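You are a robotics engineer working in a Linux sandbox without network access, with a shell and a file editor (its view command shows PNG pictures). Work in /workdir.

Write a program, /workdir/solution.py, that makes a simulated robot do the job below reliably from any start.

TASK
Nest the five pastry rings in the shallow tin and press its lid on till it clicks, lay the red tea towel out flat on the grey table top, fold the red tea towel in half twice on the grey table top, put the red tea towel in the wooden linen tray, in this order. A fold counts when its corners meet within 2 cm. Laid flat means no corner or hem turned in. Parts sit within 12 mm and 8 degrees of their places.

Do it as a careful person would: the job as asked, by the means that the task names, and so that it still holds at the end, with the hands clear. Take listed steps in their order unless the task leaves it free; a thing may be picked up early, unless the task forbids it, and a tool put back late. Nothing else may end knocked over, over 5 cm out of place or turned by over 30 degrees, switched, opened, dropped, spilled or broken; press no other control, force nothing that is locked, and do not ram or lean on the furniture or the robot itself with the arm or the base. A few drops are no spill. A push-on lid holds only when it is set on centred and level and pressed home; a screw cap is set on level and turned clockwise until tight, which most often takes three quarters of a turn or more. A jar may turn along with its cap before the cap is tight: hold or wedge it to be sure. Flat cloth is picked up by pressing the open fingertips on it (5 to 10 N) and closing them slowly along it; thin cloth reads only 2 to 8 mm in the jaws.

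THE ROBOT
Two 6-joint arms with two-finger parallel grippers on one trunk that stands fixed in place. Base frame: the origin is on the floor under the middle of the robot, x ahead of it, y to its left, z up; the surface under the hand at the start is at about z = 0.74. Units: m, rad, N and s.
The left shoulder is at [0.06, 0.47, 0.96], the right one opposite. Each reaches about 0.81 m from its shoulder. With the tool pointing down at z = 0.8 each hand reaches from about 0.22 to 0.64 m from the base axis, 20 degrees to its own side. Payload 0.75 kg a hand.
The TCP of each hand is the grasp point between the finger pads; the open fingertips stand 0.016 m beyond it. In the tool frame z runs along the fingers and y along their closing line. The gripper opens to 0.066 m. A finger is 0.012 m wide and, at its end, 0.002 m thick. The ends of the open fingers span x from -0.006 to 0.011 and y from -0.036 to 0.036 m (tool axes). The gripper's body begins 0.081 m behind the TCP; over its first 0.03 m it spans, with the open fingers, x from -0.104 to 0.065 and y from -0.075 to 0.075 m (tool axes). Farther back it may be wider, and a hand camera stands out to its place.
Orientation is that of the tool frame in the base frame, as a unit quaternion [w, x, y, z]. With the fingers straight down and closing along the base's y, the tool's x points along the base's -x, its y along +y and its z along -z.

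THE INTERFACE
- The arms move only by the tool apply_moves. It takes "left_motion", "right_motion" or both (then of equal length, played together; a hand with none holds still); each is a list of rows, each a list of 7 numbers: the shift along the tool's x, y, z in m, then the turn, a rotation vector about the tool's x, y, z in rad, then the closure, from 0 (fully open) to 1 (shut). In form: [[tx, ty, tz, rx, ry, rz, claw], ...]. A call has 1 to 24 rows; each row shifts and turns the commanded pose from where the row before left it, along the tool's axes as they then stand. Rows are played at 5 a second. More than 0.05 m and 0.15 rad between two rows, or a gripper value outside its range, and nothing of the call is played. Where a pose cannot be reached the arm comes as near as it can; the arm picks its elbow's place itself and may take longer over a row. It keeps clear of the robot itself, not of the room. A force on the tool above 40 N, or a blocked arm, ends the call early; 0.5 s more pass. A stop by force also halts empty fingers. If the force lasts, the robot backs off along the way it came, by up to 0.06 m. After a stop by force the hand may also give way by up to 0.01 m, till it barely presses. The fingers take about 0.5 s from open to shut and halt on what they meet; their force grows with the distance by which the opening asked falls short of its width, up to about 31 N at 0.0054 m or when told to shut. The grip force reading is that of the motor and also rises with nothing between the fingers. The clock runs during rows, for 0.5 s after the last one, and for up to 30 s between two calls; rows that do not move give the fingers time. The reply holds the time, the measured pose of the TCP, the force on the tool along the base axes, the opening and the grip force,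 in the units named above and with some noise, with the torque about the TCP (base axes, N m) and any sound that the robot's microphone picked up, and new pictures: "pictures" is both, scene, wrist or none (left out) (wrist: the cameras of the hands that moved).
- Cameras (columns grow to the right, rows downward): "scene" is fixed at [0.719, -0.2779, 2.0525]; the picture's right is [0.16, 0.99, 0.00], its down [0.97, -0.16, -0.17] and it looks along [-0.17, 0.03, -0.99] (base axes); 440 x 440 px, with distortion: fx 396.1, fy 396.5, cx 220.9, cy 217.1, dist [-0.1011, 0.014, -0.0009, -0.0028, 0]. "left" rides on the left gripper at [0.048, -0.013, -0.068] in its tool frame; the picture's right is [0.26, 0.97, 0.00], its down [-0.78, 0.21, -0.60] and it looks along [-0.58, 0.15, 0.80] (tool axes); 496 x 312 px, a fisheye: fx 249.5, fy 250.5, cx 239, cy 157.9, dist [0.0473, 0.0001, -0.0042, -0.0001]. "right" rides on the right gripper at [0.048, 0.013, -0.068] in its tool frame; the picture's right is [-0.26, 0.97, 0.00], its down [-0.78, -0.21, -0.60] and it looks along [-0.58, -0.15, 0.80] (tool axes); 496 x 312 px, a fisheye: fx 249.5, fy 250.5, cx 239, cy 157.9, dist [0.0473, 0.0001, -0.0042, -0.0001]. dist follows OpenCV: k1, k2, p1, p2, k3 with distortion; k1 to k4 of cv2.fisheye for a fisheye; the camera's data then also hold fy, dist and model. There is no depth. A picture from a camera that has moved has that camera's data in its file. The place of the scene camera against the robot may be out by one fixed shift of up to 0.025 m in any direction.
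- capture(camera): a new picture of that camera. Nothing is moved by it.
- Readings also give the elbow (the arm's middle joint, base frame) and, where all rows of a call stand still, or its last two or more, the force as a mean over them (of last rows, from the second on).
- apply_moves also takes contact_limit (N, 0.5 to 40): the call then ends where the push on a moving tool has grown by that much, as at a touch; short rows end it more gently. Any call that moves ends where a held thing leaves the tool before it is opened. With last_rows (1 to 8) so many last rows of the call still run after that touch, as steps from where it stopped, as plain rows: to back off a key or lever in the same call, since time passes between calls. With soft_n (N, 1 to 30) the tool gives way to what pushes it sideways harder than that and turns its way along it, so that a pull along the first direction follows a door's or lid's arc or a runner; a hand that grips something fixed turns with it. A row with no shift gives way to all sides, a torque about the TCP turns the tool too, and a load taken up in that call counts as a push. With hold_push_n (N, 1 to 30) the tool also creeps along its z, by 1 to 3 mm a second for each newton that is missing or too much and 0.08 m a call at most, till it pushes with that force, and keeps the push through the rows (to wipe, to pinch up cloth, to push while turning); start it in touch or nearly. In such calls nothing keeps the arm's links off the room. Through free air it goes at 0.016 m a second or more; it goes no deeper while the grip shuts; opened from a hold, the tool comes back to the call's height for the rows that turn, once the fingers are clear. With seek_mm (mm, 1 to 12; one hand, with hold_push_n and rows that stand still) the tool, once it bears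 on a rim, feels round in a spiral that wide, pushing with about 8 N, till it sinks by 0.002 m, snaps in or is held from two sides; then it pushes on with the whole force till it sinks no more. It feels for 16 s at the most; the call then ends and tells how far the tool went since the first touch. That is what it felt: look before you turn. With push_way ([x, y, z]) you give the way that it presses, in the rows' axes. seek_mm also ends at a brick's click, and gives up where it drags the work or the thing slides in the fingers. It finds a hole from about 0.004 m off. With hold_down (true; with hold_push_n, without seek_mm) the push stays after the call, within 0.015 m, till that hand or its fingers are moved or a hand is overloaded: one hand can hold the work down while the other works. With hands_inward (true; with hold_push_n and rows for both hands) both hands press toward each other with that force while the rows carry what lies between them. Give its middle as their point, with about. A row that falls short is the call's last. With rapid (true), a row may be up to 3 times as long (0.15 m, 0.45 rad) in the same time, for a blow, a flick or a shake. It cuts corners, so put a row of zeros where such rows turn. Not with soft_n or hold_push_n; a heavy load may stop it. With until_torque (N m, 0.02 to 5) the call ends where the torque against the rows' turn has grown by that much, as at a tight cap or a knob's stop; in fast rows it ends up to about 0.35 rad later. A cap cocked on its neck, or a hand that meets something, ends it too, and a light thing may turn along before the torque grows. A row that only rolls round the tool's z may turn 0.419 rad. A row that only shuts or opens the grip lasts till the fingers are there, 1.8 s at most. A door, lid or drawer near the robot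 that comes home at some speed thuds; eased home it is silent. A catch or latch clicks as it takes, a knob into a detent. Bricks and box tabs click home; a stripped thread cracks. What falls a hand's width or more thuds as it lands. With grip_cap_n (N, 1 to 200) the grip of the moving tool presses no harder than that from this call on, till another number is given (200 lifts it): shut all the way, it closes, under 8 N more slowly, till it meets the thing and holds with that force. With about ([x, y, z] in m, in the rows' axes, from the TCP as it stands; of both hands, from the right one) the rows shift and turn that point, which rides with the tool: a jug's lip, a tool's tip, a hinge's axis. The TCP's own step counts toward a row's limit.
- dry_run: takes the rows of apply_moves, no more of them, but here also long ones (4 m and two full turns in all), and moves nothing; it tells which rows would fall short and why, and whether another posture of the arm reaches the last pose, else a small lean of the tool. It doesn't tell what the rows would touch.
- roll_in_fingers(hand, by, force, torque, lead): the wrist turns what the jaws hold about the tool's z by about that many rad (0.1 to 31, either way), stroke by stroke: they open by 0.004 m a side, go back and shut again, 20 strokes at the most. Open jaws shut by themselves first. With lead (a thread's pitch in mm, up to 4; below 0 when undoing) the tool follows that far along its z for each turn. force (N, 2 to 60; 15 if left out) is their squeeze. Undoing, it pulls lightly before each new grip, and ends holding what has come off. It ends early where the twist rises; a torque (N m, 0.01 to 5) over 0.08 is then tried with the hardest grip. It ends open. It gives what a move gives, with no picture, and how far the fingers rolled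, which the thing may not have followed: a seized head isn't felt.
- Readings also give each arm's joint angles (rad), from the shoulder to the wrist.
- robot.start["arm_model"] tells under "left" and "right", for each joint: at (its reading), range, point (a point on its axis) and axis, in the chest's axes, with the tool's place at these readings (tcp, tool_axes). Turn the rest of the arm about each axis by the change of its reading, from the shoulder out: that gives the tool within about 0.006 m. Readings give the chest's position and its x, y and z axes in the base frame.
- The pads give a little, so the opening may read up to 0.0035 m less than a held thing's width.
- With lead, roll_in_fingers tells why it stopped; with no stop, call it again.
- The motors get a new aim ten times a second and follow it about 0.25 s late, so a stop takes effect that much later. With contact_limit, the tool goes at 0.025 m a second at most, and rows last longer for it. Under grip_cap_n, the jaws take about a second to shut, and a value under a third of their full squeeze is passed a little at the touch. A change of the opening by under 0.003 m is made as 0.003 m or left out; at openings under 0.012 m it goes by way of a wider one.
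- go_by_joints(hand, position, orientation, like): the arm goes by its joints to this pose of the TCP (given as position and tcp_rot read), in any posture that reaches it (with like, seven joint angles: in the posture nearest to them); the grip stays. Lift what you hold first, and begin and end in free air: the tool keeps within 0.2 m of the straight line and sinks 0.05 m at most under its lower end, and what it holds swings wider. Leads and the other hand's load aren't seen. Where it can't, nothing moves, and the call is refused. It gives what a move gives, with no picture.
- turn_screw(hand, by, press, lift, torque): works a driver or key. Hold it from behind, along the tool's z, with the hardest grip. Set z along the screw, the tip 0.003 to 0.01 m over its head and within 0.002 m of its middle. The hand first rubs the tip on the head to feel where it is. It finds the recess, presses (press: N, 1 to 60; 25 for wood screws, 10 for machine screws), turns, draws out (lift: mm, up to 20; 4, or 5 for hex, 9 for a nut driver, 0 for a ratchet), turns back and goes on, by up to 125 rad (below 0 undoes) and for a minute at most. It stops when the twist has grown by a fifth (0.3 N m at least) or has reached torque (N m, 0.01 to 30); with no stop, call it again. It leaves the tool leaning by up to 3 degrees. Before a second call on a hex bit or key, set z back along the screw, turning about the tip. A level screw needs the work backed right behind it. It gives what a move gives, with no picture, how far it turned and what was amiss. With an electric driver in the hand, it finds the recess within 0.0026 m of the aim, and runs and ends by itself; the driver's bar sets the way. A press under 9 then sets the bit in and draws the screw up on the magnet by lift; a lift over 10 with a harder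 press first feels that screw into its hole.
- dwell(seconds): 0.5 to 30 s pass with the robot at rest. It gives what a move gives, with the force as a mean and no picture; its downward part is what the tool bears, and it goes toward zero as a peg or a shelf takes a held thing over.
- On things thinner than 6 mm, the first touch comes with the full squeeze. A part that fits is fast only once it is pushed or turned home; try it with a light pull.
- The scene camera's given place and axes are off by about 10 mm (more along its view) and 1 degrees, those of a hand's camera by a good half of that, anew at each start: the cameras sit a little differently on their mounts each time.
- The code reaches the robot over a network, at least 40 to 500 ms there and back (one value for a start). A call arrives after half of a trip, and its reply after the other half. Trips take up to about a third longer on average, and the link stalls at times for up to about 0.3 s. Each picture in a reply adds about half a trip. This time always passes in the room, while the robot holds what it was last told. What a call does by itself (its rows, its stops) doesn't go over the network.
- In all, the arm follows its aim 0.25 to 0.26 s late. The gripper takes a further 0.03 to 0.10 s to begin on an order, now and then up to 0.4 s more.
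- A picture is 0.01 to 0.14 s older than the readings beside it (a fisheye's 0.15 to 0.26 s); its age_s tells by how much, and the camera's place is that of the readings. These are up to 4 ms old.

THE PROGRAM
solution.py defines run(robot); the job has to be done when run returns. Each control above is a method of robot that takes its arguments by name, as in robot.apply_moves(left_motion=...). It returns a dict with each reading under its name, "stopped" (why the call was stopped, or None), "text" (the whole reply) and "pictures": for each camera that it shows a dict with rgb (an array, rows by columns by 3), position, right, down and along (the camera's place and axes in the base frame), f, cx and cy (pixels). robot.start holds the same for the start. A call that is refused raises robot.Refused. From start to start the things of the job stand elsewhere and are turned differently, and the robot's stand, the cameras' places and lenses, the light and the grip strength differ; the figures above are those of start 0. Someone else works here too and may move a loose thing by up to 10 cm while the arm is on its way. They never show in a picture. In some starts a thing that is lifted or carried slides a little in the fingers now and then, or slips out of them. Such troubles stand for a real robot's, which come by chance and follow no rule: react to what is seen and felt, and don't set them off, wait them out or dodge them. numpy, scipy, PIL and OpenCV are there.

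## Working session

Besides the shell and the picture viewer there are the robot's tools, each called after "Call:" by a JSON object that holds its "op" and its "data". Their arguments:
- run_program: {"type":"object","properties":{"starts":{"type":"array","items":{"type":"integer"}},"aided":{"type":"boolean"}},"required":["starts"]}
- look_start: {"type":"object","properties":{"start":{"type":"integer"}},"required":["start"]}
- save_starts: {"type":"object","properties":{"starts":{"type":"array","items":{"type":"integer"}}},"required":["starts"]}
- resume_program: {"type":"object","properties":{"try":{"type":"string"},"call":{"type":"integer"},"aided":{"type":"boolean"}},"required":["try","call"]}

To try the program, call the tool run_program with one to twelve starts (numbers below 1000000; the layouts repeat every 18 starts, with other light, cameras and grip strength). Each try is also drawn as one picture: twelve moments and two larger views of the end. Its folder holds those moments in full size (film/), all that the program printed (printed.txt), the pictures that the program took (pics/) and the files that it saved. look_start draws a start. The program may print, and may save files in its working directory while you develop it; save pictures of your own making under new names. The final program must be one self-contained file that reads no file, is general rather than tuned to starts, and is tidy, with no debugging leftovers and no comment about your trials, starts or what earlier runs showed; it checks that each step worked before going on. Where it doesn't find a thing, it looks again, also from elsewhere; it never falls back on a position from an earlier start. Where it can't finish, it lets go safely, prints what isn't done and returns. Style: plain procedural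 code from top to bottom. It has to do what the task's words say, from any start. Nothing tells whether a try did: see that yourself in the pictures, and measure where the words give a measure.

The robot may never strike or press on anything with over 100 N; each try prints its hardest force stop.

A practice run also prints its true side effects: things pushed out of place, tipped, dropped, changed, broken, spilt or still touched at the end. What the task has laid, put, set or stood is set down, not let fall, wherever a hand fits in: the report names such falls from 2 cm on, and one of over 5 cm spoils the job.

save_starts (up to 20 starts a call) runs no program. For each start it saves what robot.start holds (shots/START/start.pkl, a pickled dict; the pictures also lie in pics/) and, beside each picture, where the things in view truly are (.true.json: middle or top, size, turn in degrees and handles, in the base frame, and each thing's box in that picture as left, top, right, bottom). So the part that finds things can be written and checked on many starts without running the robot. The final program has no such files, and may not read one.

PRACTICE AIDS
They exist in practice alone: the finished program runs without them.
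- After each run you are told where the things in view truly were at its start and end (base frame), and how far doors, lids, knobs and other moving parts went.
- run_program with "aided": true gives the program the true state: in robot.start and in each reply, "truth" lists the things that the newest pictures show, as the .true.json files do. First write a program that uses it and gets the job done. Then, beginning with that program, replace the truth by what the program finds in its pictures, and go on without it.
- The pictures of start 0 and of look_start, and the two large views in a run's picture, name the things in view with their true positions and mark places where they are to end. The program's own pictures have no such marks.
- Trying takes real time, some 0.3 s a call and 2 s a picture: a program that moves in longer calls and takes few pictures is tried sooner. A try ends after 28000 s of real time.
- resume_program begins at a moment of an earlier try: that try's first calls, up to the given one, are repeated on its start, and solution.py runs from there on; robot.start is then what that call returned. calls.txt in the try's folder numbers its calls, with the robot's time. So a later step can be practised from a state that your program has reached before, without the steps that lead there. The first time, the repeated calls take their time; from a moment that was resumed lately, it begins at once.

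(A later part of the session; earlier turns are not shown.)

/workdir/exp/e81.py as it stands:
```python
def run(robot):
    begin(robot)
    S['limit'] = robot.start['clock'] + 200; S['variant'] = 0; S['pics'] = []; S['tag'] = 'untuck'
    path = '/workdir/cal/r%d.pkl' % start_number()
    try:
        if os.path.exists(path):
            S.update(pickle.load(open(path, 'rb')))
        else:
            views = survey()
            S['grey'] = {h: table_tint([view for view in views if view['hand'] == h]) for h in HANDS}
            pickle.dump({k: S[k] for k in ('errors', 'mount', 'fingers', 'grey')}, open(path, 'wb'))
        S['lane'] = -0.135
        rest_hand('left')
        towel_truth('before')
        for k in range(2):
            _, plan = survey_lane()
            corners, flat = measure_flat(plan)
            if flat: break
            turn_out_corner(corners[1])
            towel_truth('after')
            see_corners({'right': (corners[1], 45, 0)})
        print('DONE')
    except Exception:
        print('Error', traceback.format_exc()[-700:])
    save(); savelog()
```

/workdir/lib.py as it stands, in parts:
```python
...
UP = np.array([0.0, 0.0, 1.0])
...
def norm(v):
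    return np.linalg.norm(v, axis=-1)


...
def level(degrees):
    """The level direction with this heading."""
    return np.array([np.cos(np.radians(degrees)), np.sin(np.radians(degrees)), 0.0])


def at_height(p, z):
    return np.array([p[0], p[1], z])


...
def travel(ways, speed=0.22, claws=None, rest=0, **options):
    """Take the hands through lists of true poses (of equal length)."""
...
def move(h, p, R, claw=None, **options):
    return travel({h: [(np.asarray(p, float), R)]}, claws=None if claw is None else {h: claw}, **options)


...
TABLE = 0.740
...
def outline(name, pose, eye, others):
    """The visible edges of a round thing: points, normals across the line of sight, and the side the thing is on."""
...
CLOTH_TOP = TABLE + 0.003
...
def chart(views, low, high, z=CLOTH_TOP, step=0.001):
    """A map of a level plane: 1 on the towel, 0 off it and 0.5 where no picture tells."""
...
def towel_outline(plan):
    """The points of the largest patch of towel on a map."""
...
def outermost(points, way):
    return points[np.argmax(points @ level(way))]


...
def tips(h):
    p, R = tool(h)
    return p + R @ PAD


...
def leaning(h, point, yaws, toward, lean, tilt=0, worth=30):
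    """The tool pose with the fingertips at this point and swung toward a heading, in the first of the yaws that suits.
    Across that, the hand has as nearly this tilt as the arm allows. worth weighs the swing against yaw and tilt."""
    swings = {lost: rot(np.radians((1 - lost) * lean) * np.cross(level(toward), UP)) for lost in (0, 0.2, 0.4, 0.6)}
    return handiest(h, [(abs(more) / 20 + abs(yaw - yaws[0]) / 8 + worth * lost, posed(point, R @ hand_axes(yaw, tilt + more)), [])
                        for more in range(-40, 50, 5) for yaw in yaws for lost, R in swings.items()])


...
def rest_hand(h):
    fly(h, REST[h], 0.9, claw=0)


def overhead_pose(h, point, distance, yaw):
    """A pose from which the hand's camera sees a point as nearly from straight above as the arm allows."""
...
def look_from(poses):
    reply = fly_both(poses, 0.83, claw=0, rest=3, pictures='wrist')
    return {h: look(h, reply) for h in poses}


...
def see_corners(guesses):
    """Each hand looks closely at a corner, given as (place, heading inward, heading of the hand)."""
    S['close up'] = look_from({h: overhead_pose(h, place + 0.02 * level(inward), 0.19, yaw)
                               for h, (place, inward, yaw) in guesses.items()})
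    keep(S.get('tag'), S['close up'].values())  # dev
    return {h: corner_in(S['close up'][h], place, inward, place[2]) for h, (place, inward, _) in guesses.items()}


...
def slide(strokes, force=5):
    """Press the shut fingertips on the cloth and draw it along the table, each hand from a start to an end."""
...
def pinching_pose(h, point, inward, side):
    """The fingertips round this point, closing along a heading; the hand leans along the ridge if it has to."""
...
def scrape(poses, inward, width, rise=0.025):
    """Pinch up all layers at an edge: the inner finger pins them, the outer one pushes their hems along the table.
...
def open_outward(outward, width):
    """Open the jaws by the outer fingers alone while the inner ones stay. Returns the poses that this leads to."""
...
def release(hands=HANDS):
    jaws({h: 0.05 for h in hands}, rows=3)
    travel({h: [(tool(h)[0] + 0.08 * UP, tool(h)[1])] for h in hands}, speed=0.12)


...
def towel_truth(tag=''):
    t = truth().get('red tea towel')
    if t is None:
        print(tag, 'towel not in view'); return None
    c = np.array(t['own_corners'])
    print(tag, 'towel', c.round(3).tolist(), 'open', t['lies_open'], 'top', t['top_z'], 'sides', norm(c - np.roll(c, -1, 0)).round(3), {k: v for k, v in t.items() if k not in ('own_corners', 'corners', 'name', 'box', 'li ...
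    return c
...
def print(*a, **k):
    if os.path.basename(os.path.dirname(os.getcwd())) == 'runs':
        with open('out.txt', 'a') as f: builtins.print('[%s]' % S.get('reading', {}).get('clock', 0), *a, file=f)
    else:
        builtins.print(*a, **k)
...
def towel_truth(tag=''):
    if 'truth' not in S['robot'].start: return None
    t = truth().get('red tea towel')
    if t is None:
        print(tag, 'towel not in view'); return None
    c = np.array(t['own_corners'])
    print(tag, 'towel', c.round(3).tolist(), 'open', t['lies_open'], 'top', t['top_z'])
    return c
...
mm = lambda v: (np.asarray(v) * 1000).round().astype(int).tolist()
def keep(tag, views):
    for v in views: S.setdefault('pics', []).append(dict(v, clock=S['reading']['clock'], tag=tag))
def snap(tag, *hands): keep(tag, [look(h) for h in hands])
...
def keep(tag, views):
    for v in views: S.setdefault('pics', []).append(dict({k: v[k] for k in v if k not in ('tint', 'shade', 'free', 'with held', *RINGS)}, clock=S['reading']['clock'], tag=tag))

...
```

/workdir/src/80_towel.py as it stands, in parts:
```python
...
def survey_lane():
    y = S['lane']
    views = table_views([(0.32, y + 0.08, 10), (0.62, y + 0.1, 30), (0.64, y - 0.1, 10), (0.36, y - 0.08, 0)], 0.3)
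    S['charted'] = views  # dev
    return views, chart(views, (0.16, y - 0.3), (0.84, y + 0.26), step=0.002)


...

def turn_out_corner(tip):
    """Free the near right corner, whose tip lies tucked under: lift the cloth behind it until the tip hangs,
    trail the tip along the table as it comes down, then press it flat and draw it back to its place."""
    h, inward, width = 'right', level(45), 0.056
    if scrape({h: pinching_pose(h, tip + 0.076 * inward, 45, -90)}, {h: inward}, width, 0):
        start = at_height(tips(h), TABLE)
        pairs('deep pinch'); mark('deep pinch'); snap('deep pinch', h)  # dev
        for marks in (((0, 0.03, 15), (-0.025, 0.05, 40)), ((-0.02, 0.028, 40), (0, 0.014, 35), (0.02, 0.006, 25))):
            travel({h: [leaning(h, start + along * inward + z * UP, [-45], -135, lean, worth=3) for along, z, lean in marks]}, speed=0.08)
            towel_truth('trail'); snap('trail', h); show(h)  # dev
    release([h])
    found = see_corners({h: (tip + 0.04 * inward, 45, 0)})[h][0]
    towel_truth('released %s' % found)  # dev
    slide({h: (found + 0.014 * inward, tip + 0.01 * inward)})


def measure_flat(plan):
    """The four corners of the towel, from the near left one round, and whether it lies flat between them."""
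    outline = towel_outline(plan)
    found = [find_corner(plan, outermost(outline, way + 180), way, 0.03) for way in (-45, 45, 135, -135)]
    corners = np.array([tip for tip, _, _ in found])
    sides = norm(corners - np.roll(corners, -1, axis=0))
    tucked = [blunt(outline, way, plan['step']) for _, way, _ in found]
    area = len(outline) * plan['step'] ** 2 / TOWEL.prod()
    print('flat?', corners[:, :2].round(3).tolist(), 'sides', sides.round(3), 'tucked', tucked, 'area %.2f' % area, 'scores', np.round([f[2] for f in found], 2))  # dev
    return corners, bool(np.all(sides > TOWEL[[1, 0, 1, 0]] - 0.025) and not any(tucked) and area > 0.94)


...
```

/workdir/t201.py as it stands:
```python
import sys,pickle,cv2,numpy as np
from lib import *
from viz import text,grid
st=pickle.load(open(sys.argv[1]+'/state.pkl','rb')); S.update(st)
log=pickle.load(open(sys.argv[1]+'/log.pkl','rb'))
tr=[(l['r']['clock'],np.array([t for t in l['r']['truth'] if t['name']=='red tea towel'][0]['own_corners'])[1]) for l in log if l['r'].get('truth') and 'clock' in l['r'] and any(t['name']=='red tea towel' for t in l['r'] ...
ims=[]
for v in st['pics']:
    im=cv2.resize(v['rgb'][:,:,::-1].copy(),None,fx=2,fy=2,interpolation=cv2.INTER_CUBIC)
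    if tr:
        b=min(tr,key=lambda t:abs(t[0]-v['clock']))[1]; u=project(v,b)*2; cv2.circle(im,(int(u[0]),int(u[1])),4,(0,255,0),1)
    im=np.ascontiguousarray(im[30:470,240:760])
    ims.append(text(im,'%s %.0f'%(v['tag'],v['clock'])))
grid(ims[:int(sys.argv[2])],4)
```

View /workdir/v/a.png

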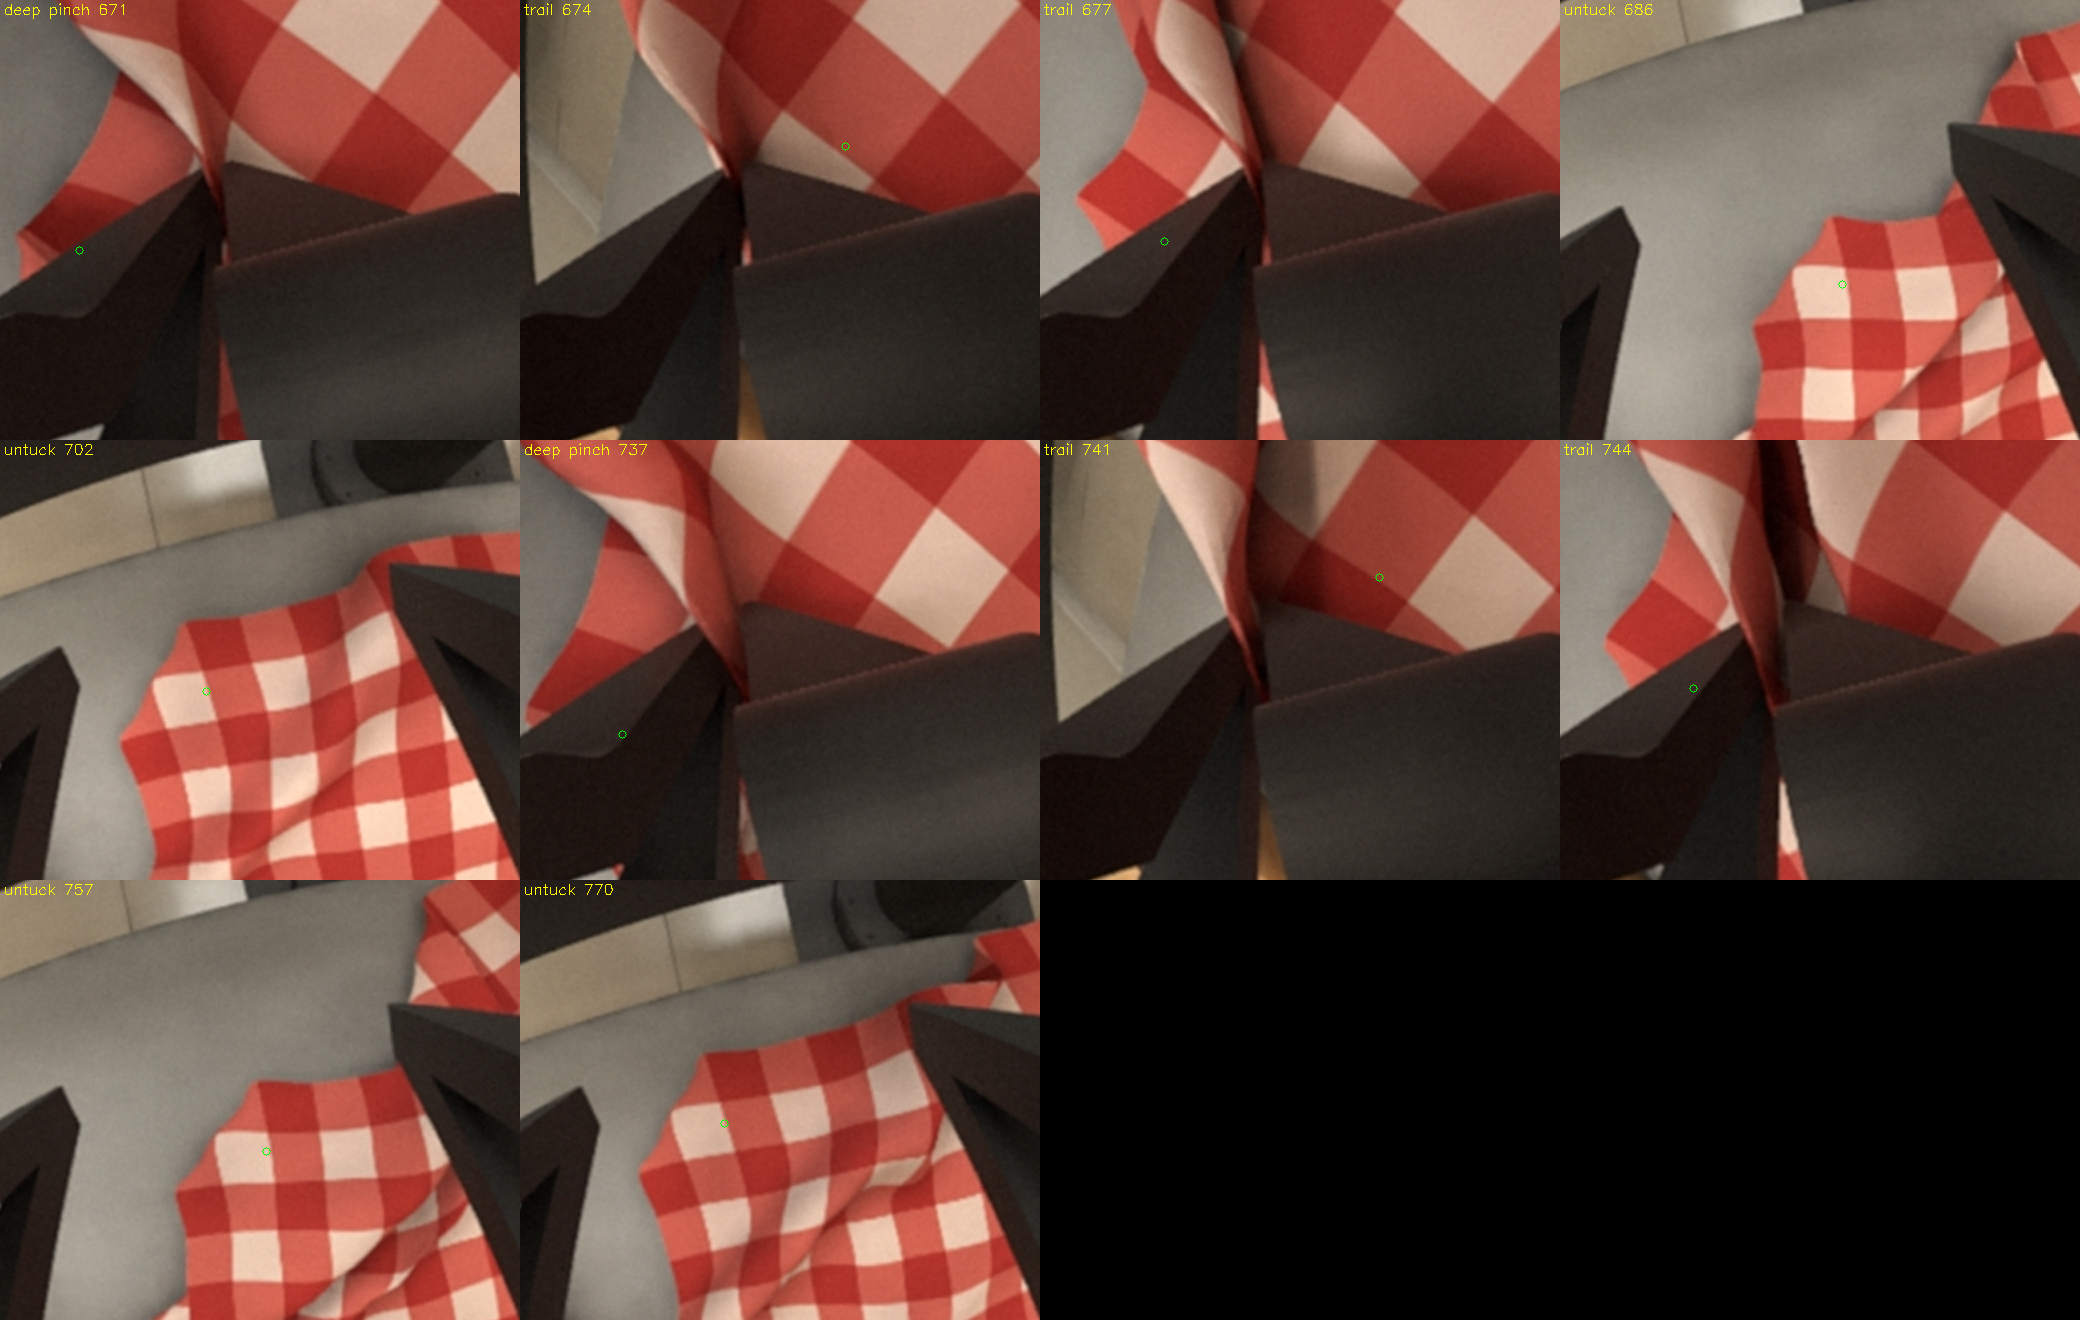

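```bash
cd /workdir; python3 - <<'E'
p='src/80_towel.py'; s=open(p).read()
old=s[s.index("def turn_out_corner"):s.index("def measure_flat")]
new='''def hems_meet(outline):
    """Where the near hem and the right one would meet."""
    near = outline[norm(outline - outermost(outline, -135)) < 0.06]
    return np.array([*np.percentile(near[:, :2], 2, axis=0), CLOTH_TOP])


def turn_out_corner(tip):
    """Free the near right corner, whose tip lies tucked under: lift the cloth behind it until the tip hangs,
    trail the tip along the table as it comes down, then press it flat and draw it back to its place."""
    h, inward, width = 'right', level(45), 0.06
    if scrape({h: pinching_pose(h, tip + 0.063 * inward, 45, -90)}, {h: inward}, width, 0):
        start = at_height(tips(h), TABLE)
        towel_truth('deep pinch %s %s' % (mm(tip), mm(start))); snap('deep pinch', h)  # dev
        for marks in (((0.005, 0.03, 15), (0.005, 0.052, 40)), ((0.02, 0.037, 40),), ((0.04, 0.025, 40),), ((0.058, 0.014, 35), (0.07, 0.006, 25))):
            travel({h: [leaning(h, start + along * inward + z * UP, [-45], -135, lean, worth=3) for along, z, lean in marks]}, speed=0.08)
            c = towel_truth('trail'); snap('trail', h); d = c[1] - tips(h); print('   tip from fingers', mm([d @ inward, d @ level(135), d[2]]), 'h', mm(tips(h)[2] - TABLE))  # dev
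    release([h])
    guess = tip + 0.11 * inward
    view = look_from({h: overhead_pose(h, guess, 0.19, 0)})[h]
    found = outermost(towel_outline(chart([view], guess - 0.13, guess + 0.13)), -135)
    towel_truth('released %s' % found); keep('released', [view])  # dev
    slide({h: (found + 0.012 * inward, tip + 0.009 * inward)})


'''
s=s.replace(old,new); open(p,'w').write(s)
p='exp/e81.py'; s=open(p).read()
old=s[s.index("        for k in range(2):"):s.index("        print('DONE')")]
s=s.replace(old,"""        _, plan = survey_lane()
        turn_out_corner(hems_meet(towel_outline(plan)))
        towel_truth('after')
        see_corners({'right': (hems_meet(towel_outline(plan)), 45, 0)})
""").replace("        rest_hand('left')\n","")
open(p,'w').write(s)
E
./build.sh exp/e81.py
```

```text
(no output)
```

Call:
{"op": "resume_program", "data": {"try": "138_start101", "call": 231, "aided": true}}

```text
start 101: the program ran to its end; ended at 643 s after 47 calls; force stops 0; side effects: none; picture: runs/140_start101/film.png
truly, at the start (base frame, m): shallow tin middle [0.332, 0.1, 0.759], turned 13.0 degrees; purple pastry ring middle [0.261, 0.174, 0.767], turned -63.0 degrees; blue pastry ring middle [0.249, 0.092, 0.767], turned -169.0 degrees; green pastry ring middle [0.375, 0.183, 0.767], turned -49.0 degrees; yellow pastry ring middle [0.377, 0.275, 0.762], turned -71.0 degrees; red pastry ring middle [0.484, 0.217, 0.767], turned 163.0 degrees; deep tin lid middle [0.629, 0.218, 0.771], turned -122.0 degrees; red tea towel middle [0.437, -0.121, 0.757], its own corners [[0.315, -0.047, 0.77], [0.35, -0.241, 0.741], [0.578, -0.209, 0.755], [0.561, -0.054, 0.741]], 25% lying open; grey table top top [0.598, -0.123, 0.74], turned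 -90.0 degrees; linen tray top [0.441, -0.479, 0.746], turned -88.0 degrees; pastry board middle [0.363, 0.165, 0.746], turned -92.0 degrees; wooden coaster middle [0.583, 0.167, 0.744], turned -92.0 degrees; blue washing tub middle [0.651, 0.38, 0.772], turned -91.0 degrees; wooden linen tray middle [0.441, -0.479, 0.757], turned -88.0 degrees
truly, at the end (base frame, m): shallow tin middle [0.33, 0.1, 0.759], turned 14.0 degrees; deep tin lid middle [0.33, 0.1, 0.784], turned -148.0 degrees; red tea towel middle [0.411, -0.193, 0.74], its own corners [[0.191, -0.057, 0.681], [0.235, -0.315, 0.741], [0.673, -0.347, 0.741], [0.638, 0.002, 0.743]], 89% lying open; grey table top top [0.598, -0.123, 0.74], turned -90.0 degrees; linen tray top [0.443, -0.507, 0.746], turned -88.0 degrees; pastry board middle [0.363, 0.165, 0.746], turned -92.0 degrees; wooden linen tray middle [0.443, -0.507, 0.757], turned -88.0 degrees; wooden coaster middle [0.583, 0.167, 0.744], turned -92.0 degrees; blue washing tub middle [0.651, 0.38, 0.772], turned -91.0 degrees
```

```bash
cd /workdir; cat runs/140_start101/out.txt | cut -c1-260; python3 t201.py runs/140_start101 8
```

```text
[571.6] before towel [[0.233, 0.03, 0.741], [0.267, -0.278, 0.741], [0.747, -0.306, 0.741], [0.741, 0.046, 0.744]] open 1.0 top 0.748
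[595.0] backing off right -9.899999999999999
[608.2] scraped [-1] [('right', 0.0019, 24.0)]
[608.2] deep pinch [244, -311, 743] [307, -248, 740] towel [[0.226, 0.025, 0.741], [0.299, -0.246, 0.74], [0.743, -0.308, 0.741], [0.736, 0.043, 0.743]] open 0.97 top 0.767
[611.5] trail towel [[0.226, 0.025, 0.741], [0.308, -0.259, 0.759], [0.743, -0.308, 0.741], [0.736, 0.043, 0.743]] open 0.96 top 0.802
[611.5]    tip from fingers [-13, -8, -33] h 52
[614.1] trail towel [[0.226, 0.025, 0.741], [0.316, -0.245, 0.745], [0.743, -0.308, 0.741], [0.736, 0.043, 0.743]] open 0.96 top 0.789
[614.1]    tip from fingers [-12, -8, -30] h 35
[616.4] trail towel [[0.226, 0.025, 0.741], [0.325, -0.231, 0.741], [0.743, -0.308, 0.741], [0.736, 0.043, 0.743]] open 0.94 top 0.772
[616.4]    tip from fingers [-16, 0, -23] h 24
[619.2] trail towel [[0.226, 0.025, 0.741], [0.324, -0.226, 0.741], [0.743, -0.308, 0.741], [0.736, 0.043, 0.743]] open 0.92 top 0.762
[619.2]    tip from fingers [-44, 0, -8] h 9
[627.5] released [ 0.3283 -0.2312  0.743 ] towel [[0.226, 0.025, 0.741], [0.322, -0.231, 0.741], [0.743, -0.308, 0.741], [0.736, 0.043, 0.743]] open 0.92 top 0.759
[638.9] after towel [[0.191, -0.057, 0.681], [0.235, -0.315, 0.741], [0.673, -0.347, 0.741], [0.638, 0.002, 0.743]] open 0.89 top 0.754
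[642.3] DONE
[642.3] saved state at call 34 clock 642.3
```

View /workdir/v/a.png

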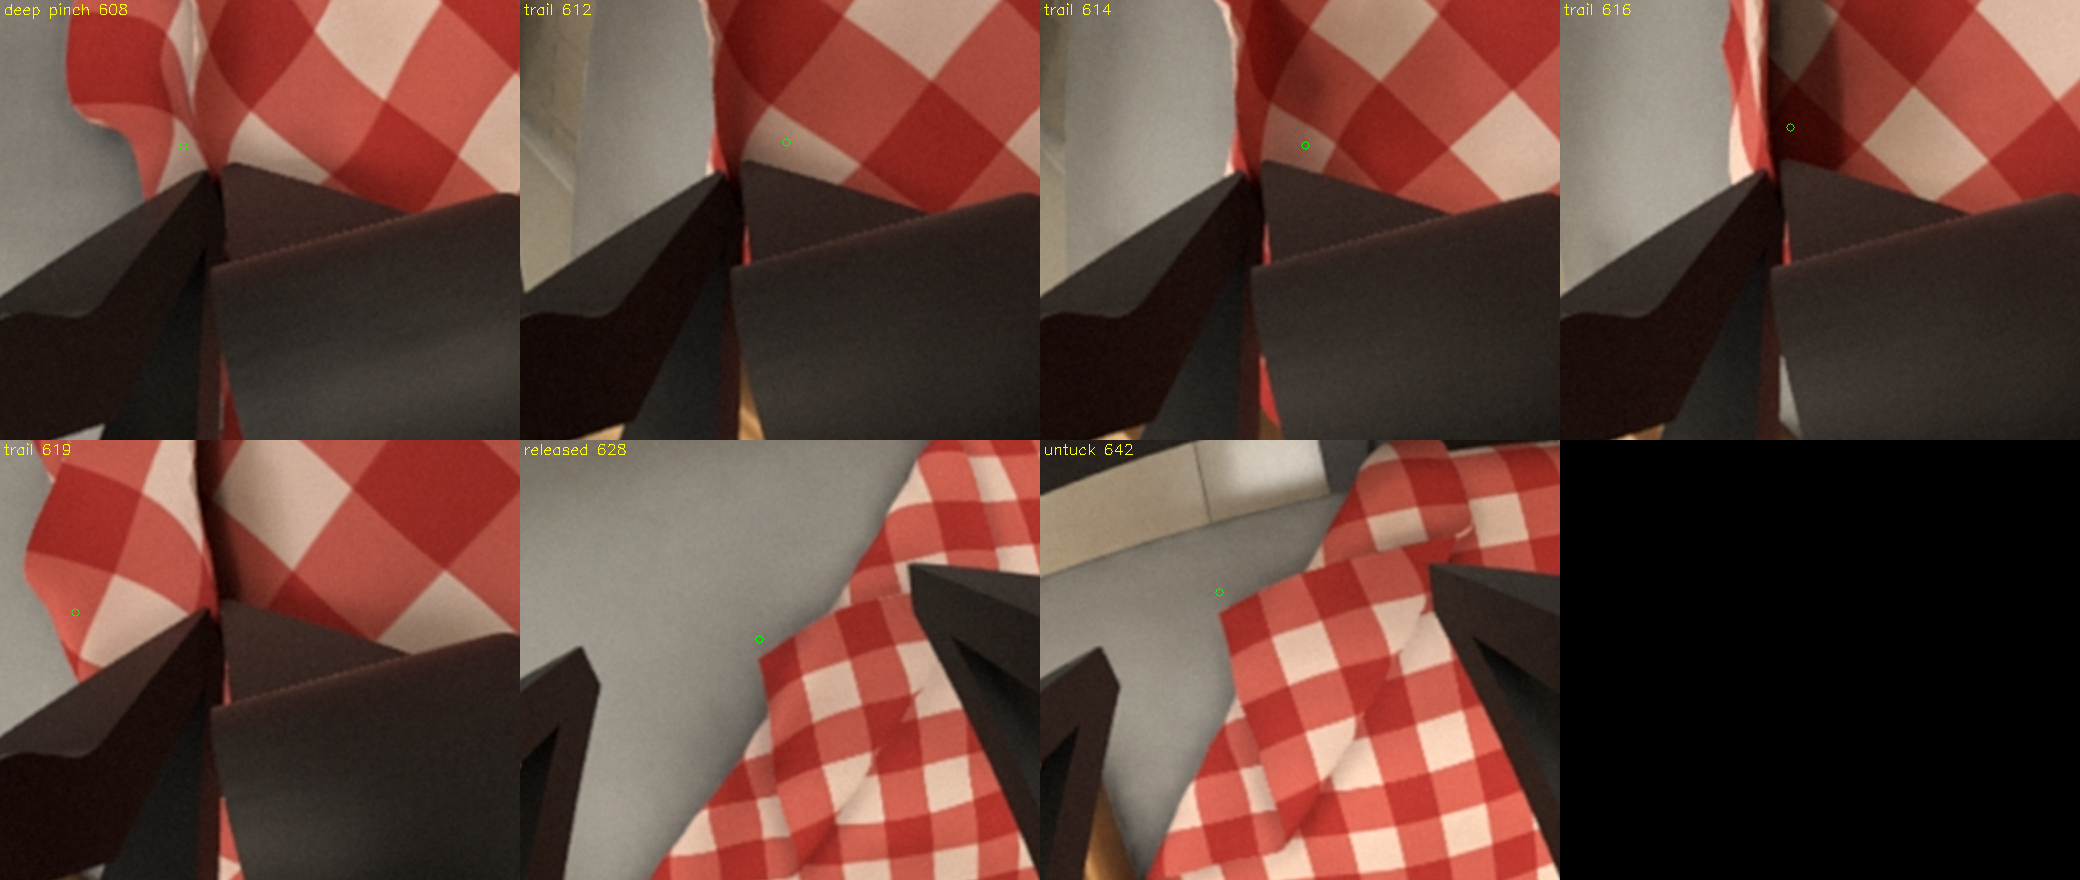

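```bash
cd /workdir; python3 - <<'E'
p='src/80_towel.py'; s=open(p).read()
old=s[s.index("def turn_out_corner"):s.index("def measure_flat")]
new='''def turn_out_corner(tip):
    """Free the near right corner, whose tip lies tucked under: lift the cloth behind it until the tip hangs,
    trail the tip along the table as it comes down, then press it flat and draw it back to its place."""
    h, inward, width = 'right', level(45), 0.06
    if scrape({h: pinching_pose(h, tip + 0.063 * inward, 45, -90)}, {h: inward}, width, 0):
        start = at_height(tips(h), TABLE)
        towel_truth('deep pinch %s %s' % (mm(tip), mm(start)))  # dev
        marks = [(0, 0.03, 15), (0, 0.05, 40), (0.01, 0.036, 40), (0.028, 0.025, 40), (0.046, 0.014, 35), (0.058, 0.006, 25),
                 (0.03, 0.005, 20), (-0.003, 0.005, 20)]
        path = [leaning(h, start + along * inward + z * UP, [-45], -135, lean, worth=3) for along, z, lean in marks]
        for part in (path[:2], path[2:6], path[6:]):
            travel({h: part}, speed=0.06)
            c = towel_truth('trail'); snap('trail', h); d = c[1] - tips(h); print('   tip from fingers', mm([d @ inward, d @ level(135), d[2]]), 'h', mm(tips(h)[2] - TABLE))  # dev
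    p, R = open_outward({h: -inward}, 0.036)[h]
    move(h, p + 0.06 * UP, R, speed=0.08)
    view = look_from({h: overhead_pose(h, tip + 0.05 * inward, 0.19, 0)})[h]
    found = outermost(towel_outline(chart([view], tip - 0.06, tip + 0.2)), -135)
    towel_truth('released %s' % found); keep('released', [view])  # dev
    slide({h: (found + 0.012 * inward, tip + 0.012 * inward)})


'''
s=s.replace(old,new); open(p,'w').write(s)
E
./build.sh exp/e81.py
```

```text
(no output)
```

Call:
{"op": "resume_program", "data": {"try": "138_start101", "call": 231, "aided": true}}

```text
start 101: the program ran to its end; ended at 641 s after 43 calls; force stops 0; side effects: none; picture: runs/141_start101/film.png
truly, at the start (base frame, m): shallow tin middle [0.332, 0.1, 0.759], turned 13.0 degrees; purple pastry ring middle [0.261, 0.174, 0.767], turned -63.0 degrees; blue pastry ring middle [0.249, 0.092, 0.767], turned -169.0 degrees; green pastry ring middle [0.375, 0.183, 0.767], turned -49.0 degrees; yellow pastry ring middle [0.377, 0.275, 0.762], turned -71.0 degrees; red pastry ring middle [0.484, 0.217, 0.767], turned 163.0 degrees; deep tin lid middle [0.629, 0.218, 0.771], turned -122.0 degrees; red tea towel middle [0.437, -0.121, 0.757], its own corners [[0.315, -0.047, 0.77], [0.35, -0.241, 0.741], [0.578, -0.209, 0.755], [0.561, -0.054, 0.741]], 25% lying open; grey table top top [0.598, -0.123, 0.74], turned -90.0 degrees; linen tray top [0.441, -0.479, 0.746], turned -88.0 degrees; pastry board middle [0.363, 0.165, 0.746], turned -92.0 degrees; wooden coaster middle [0.583, 0.167, 0.744], turned -92.0 degrees; blue washing tub middle [0.651, 0.38, 0.772], turned -91.0 degrees; wooden linen tray middle [0.441, -0.479, 0.757], turned -88.0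 degrees
truly, at the end (base frame, m): shallow tin middle [0.33, 0.1, 0.759], turned 14.0 degrees; deep tin lid middle [0.33, 0.1, 0.784], turned -148.0 degrees; red tea towel middle [0.482, -0.142, 0.741], its own corners [[0.218, 0.017, 0.741], [0.234, -0.311, 0.741], [0.739, -0.309, 0.741], [0.728, 0.041, 0.743]], 99% lying open; grey table top top [0.598, -0.123, 0.74], turned -90.0 degrees; linen tray top [0.443, -0.507, 0.746], turned -88.0 degrees; pastry board middle [0.363, 0.165, 0.746], turned -92.0 degrees; wooden linen tray middle [0.443, -0.507, 0.757], turned -88.0 degrees; wooden coaster middle [0.583, 0.167, 0.744], turned -92.0 degrees; blue washing tub middle [0.651, 0.38, 0.772], turned -91.0 degrees
```

```bash
cd /workdir; cat runs/141_start101/out.txt | cut -c1-260; python3 t201.py runs/141_start101 8
```

```text
[571.6] before towel [[0.233, 0.03, 0.741], [0.267, -0.278, 0.741], [0.747, -0.306, 0.741], [0.741, 0.046, 0.744]] open 1.0 top 0.748
[594.6] backing off right -11.7
[608.6] scraped [-1] [('right', 0.0019, 23.8)]
[608.6] deep pinch [244, -311, 743] [309, -247, 740] towel [[0.228, 0.025, 0.741], [0.303, -0.244, 0.74], [0.744, -0.307, 0.741], [0.738, 0.044, 0.743]] open 0.96 top 0.765
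[611.8] trail towel [[0.227, 0.025, 0.741], [0.298, -0.258, 0.766], [0.744, -0.307, 0.741], [0.738, 0.044, 0.743]] open 0.96 top 0.799
[611.8]    tip from fingers [-16, 0, -24] h 50
[615.3] trail towel [[0.227, 0.025, 0.741], [0.32, -0.228, 0.741], [0.744, -0.307, 0.741], [0.738, 0.044, 0.743]] open 0.92 top 0.766
[615.3]    tip from fingers [-40, 2, -6] h 7
[618.8] trail towel [[0.218, 0.017, 0.741], [0.271, -0.276, 0.741], [0.739, -0.309, 0.741], [0.728, 0.041, 0.743]] open 0.94 top 0.774
[618.8]    tip from fingers [-46, 6, -5] h 6
[627.1] released [ 0.268 -0.279  0.743] towel [[0.218, 0.017, 0.741], [0.259, -0.278, 0.741], [0.739, -0.309, 0.741], [0.728, 0.041, 0.743]] open 0.95 top 0.772
[637.6] after towel [[0.218, 0.017, 0.741], [0.234, -0.311, 0.741], [0.739, -0.309, 0.741], [0.728, 0.041, 0.743]] open 0.99 top 0.758
[641.1] DONE
[641.1] saved state at call 33 clock 641.1
```

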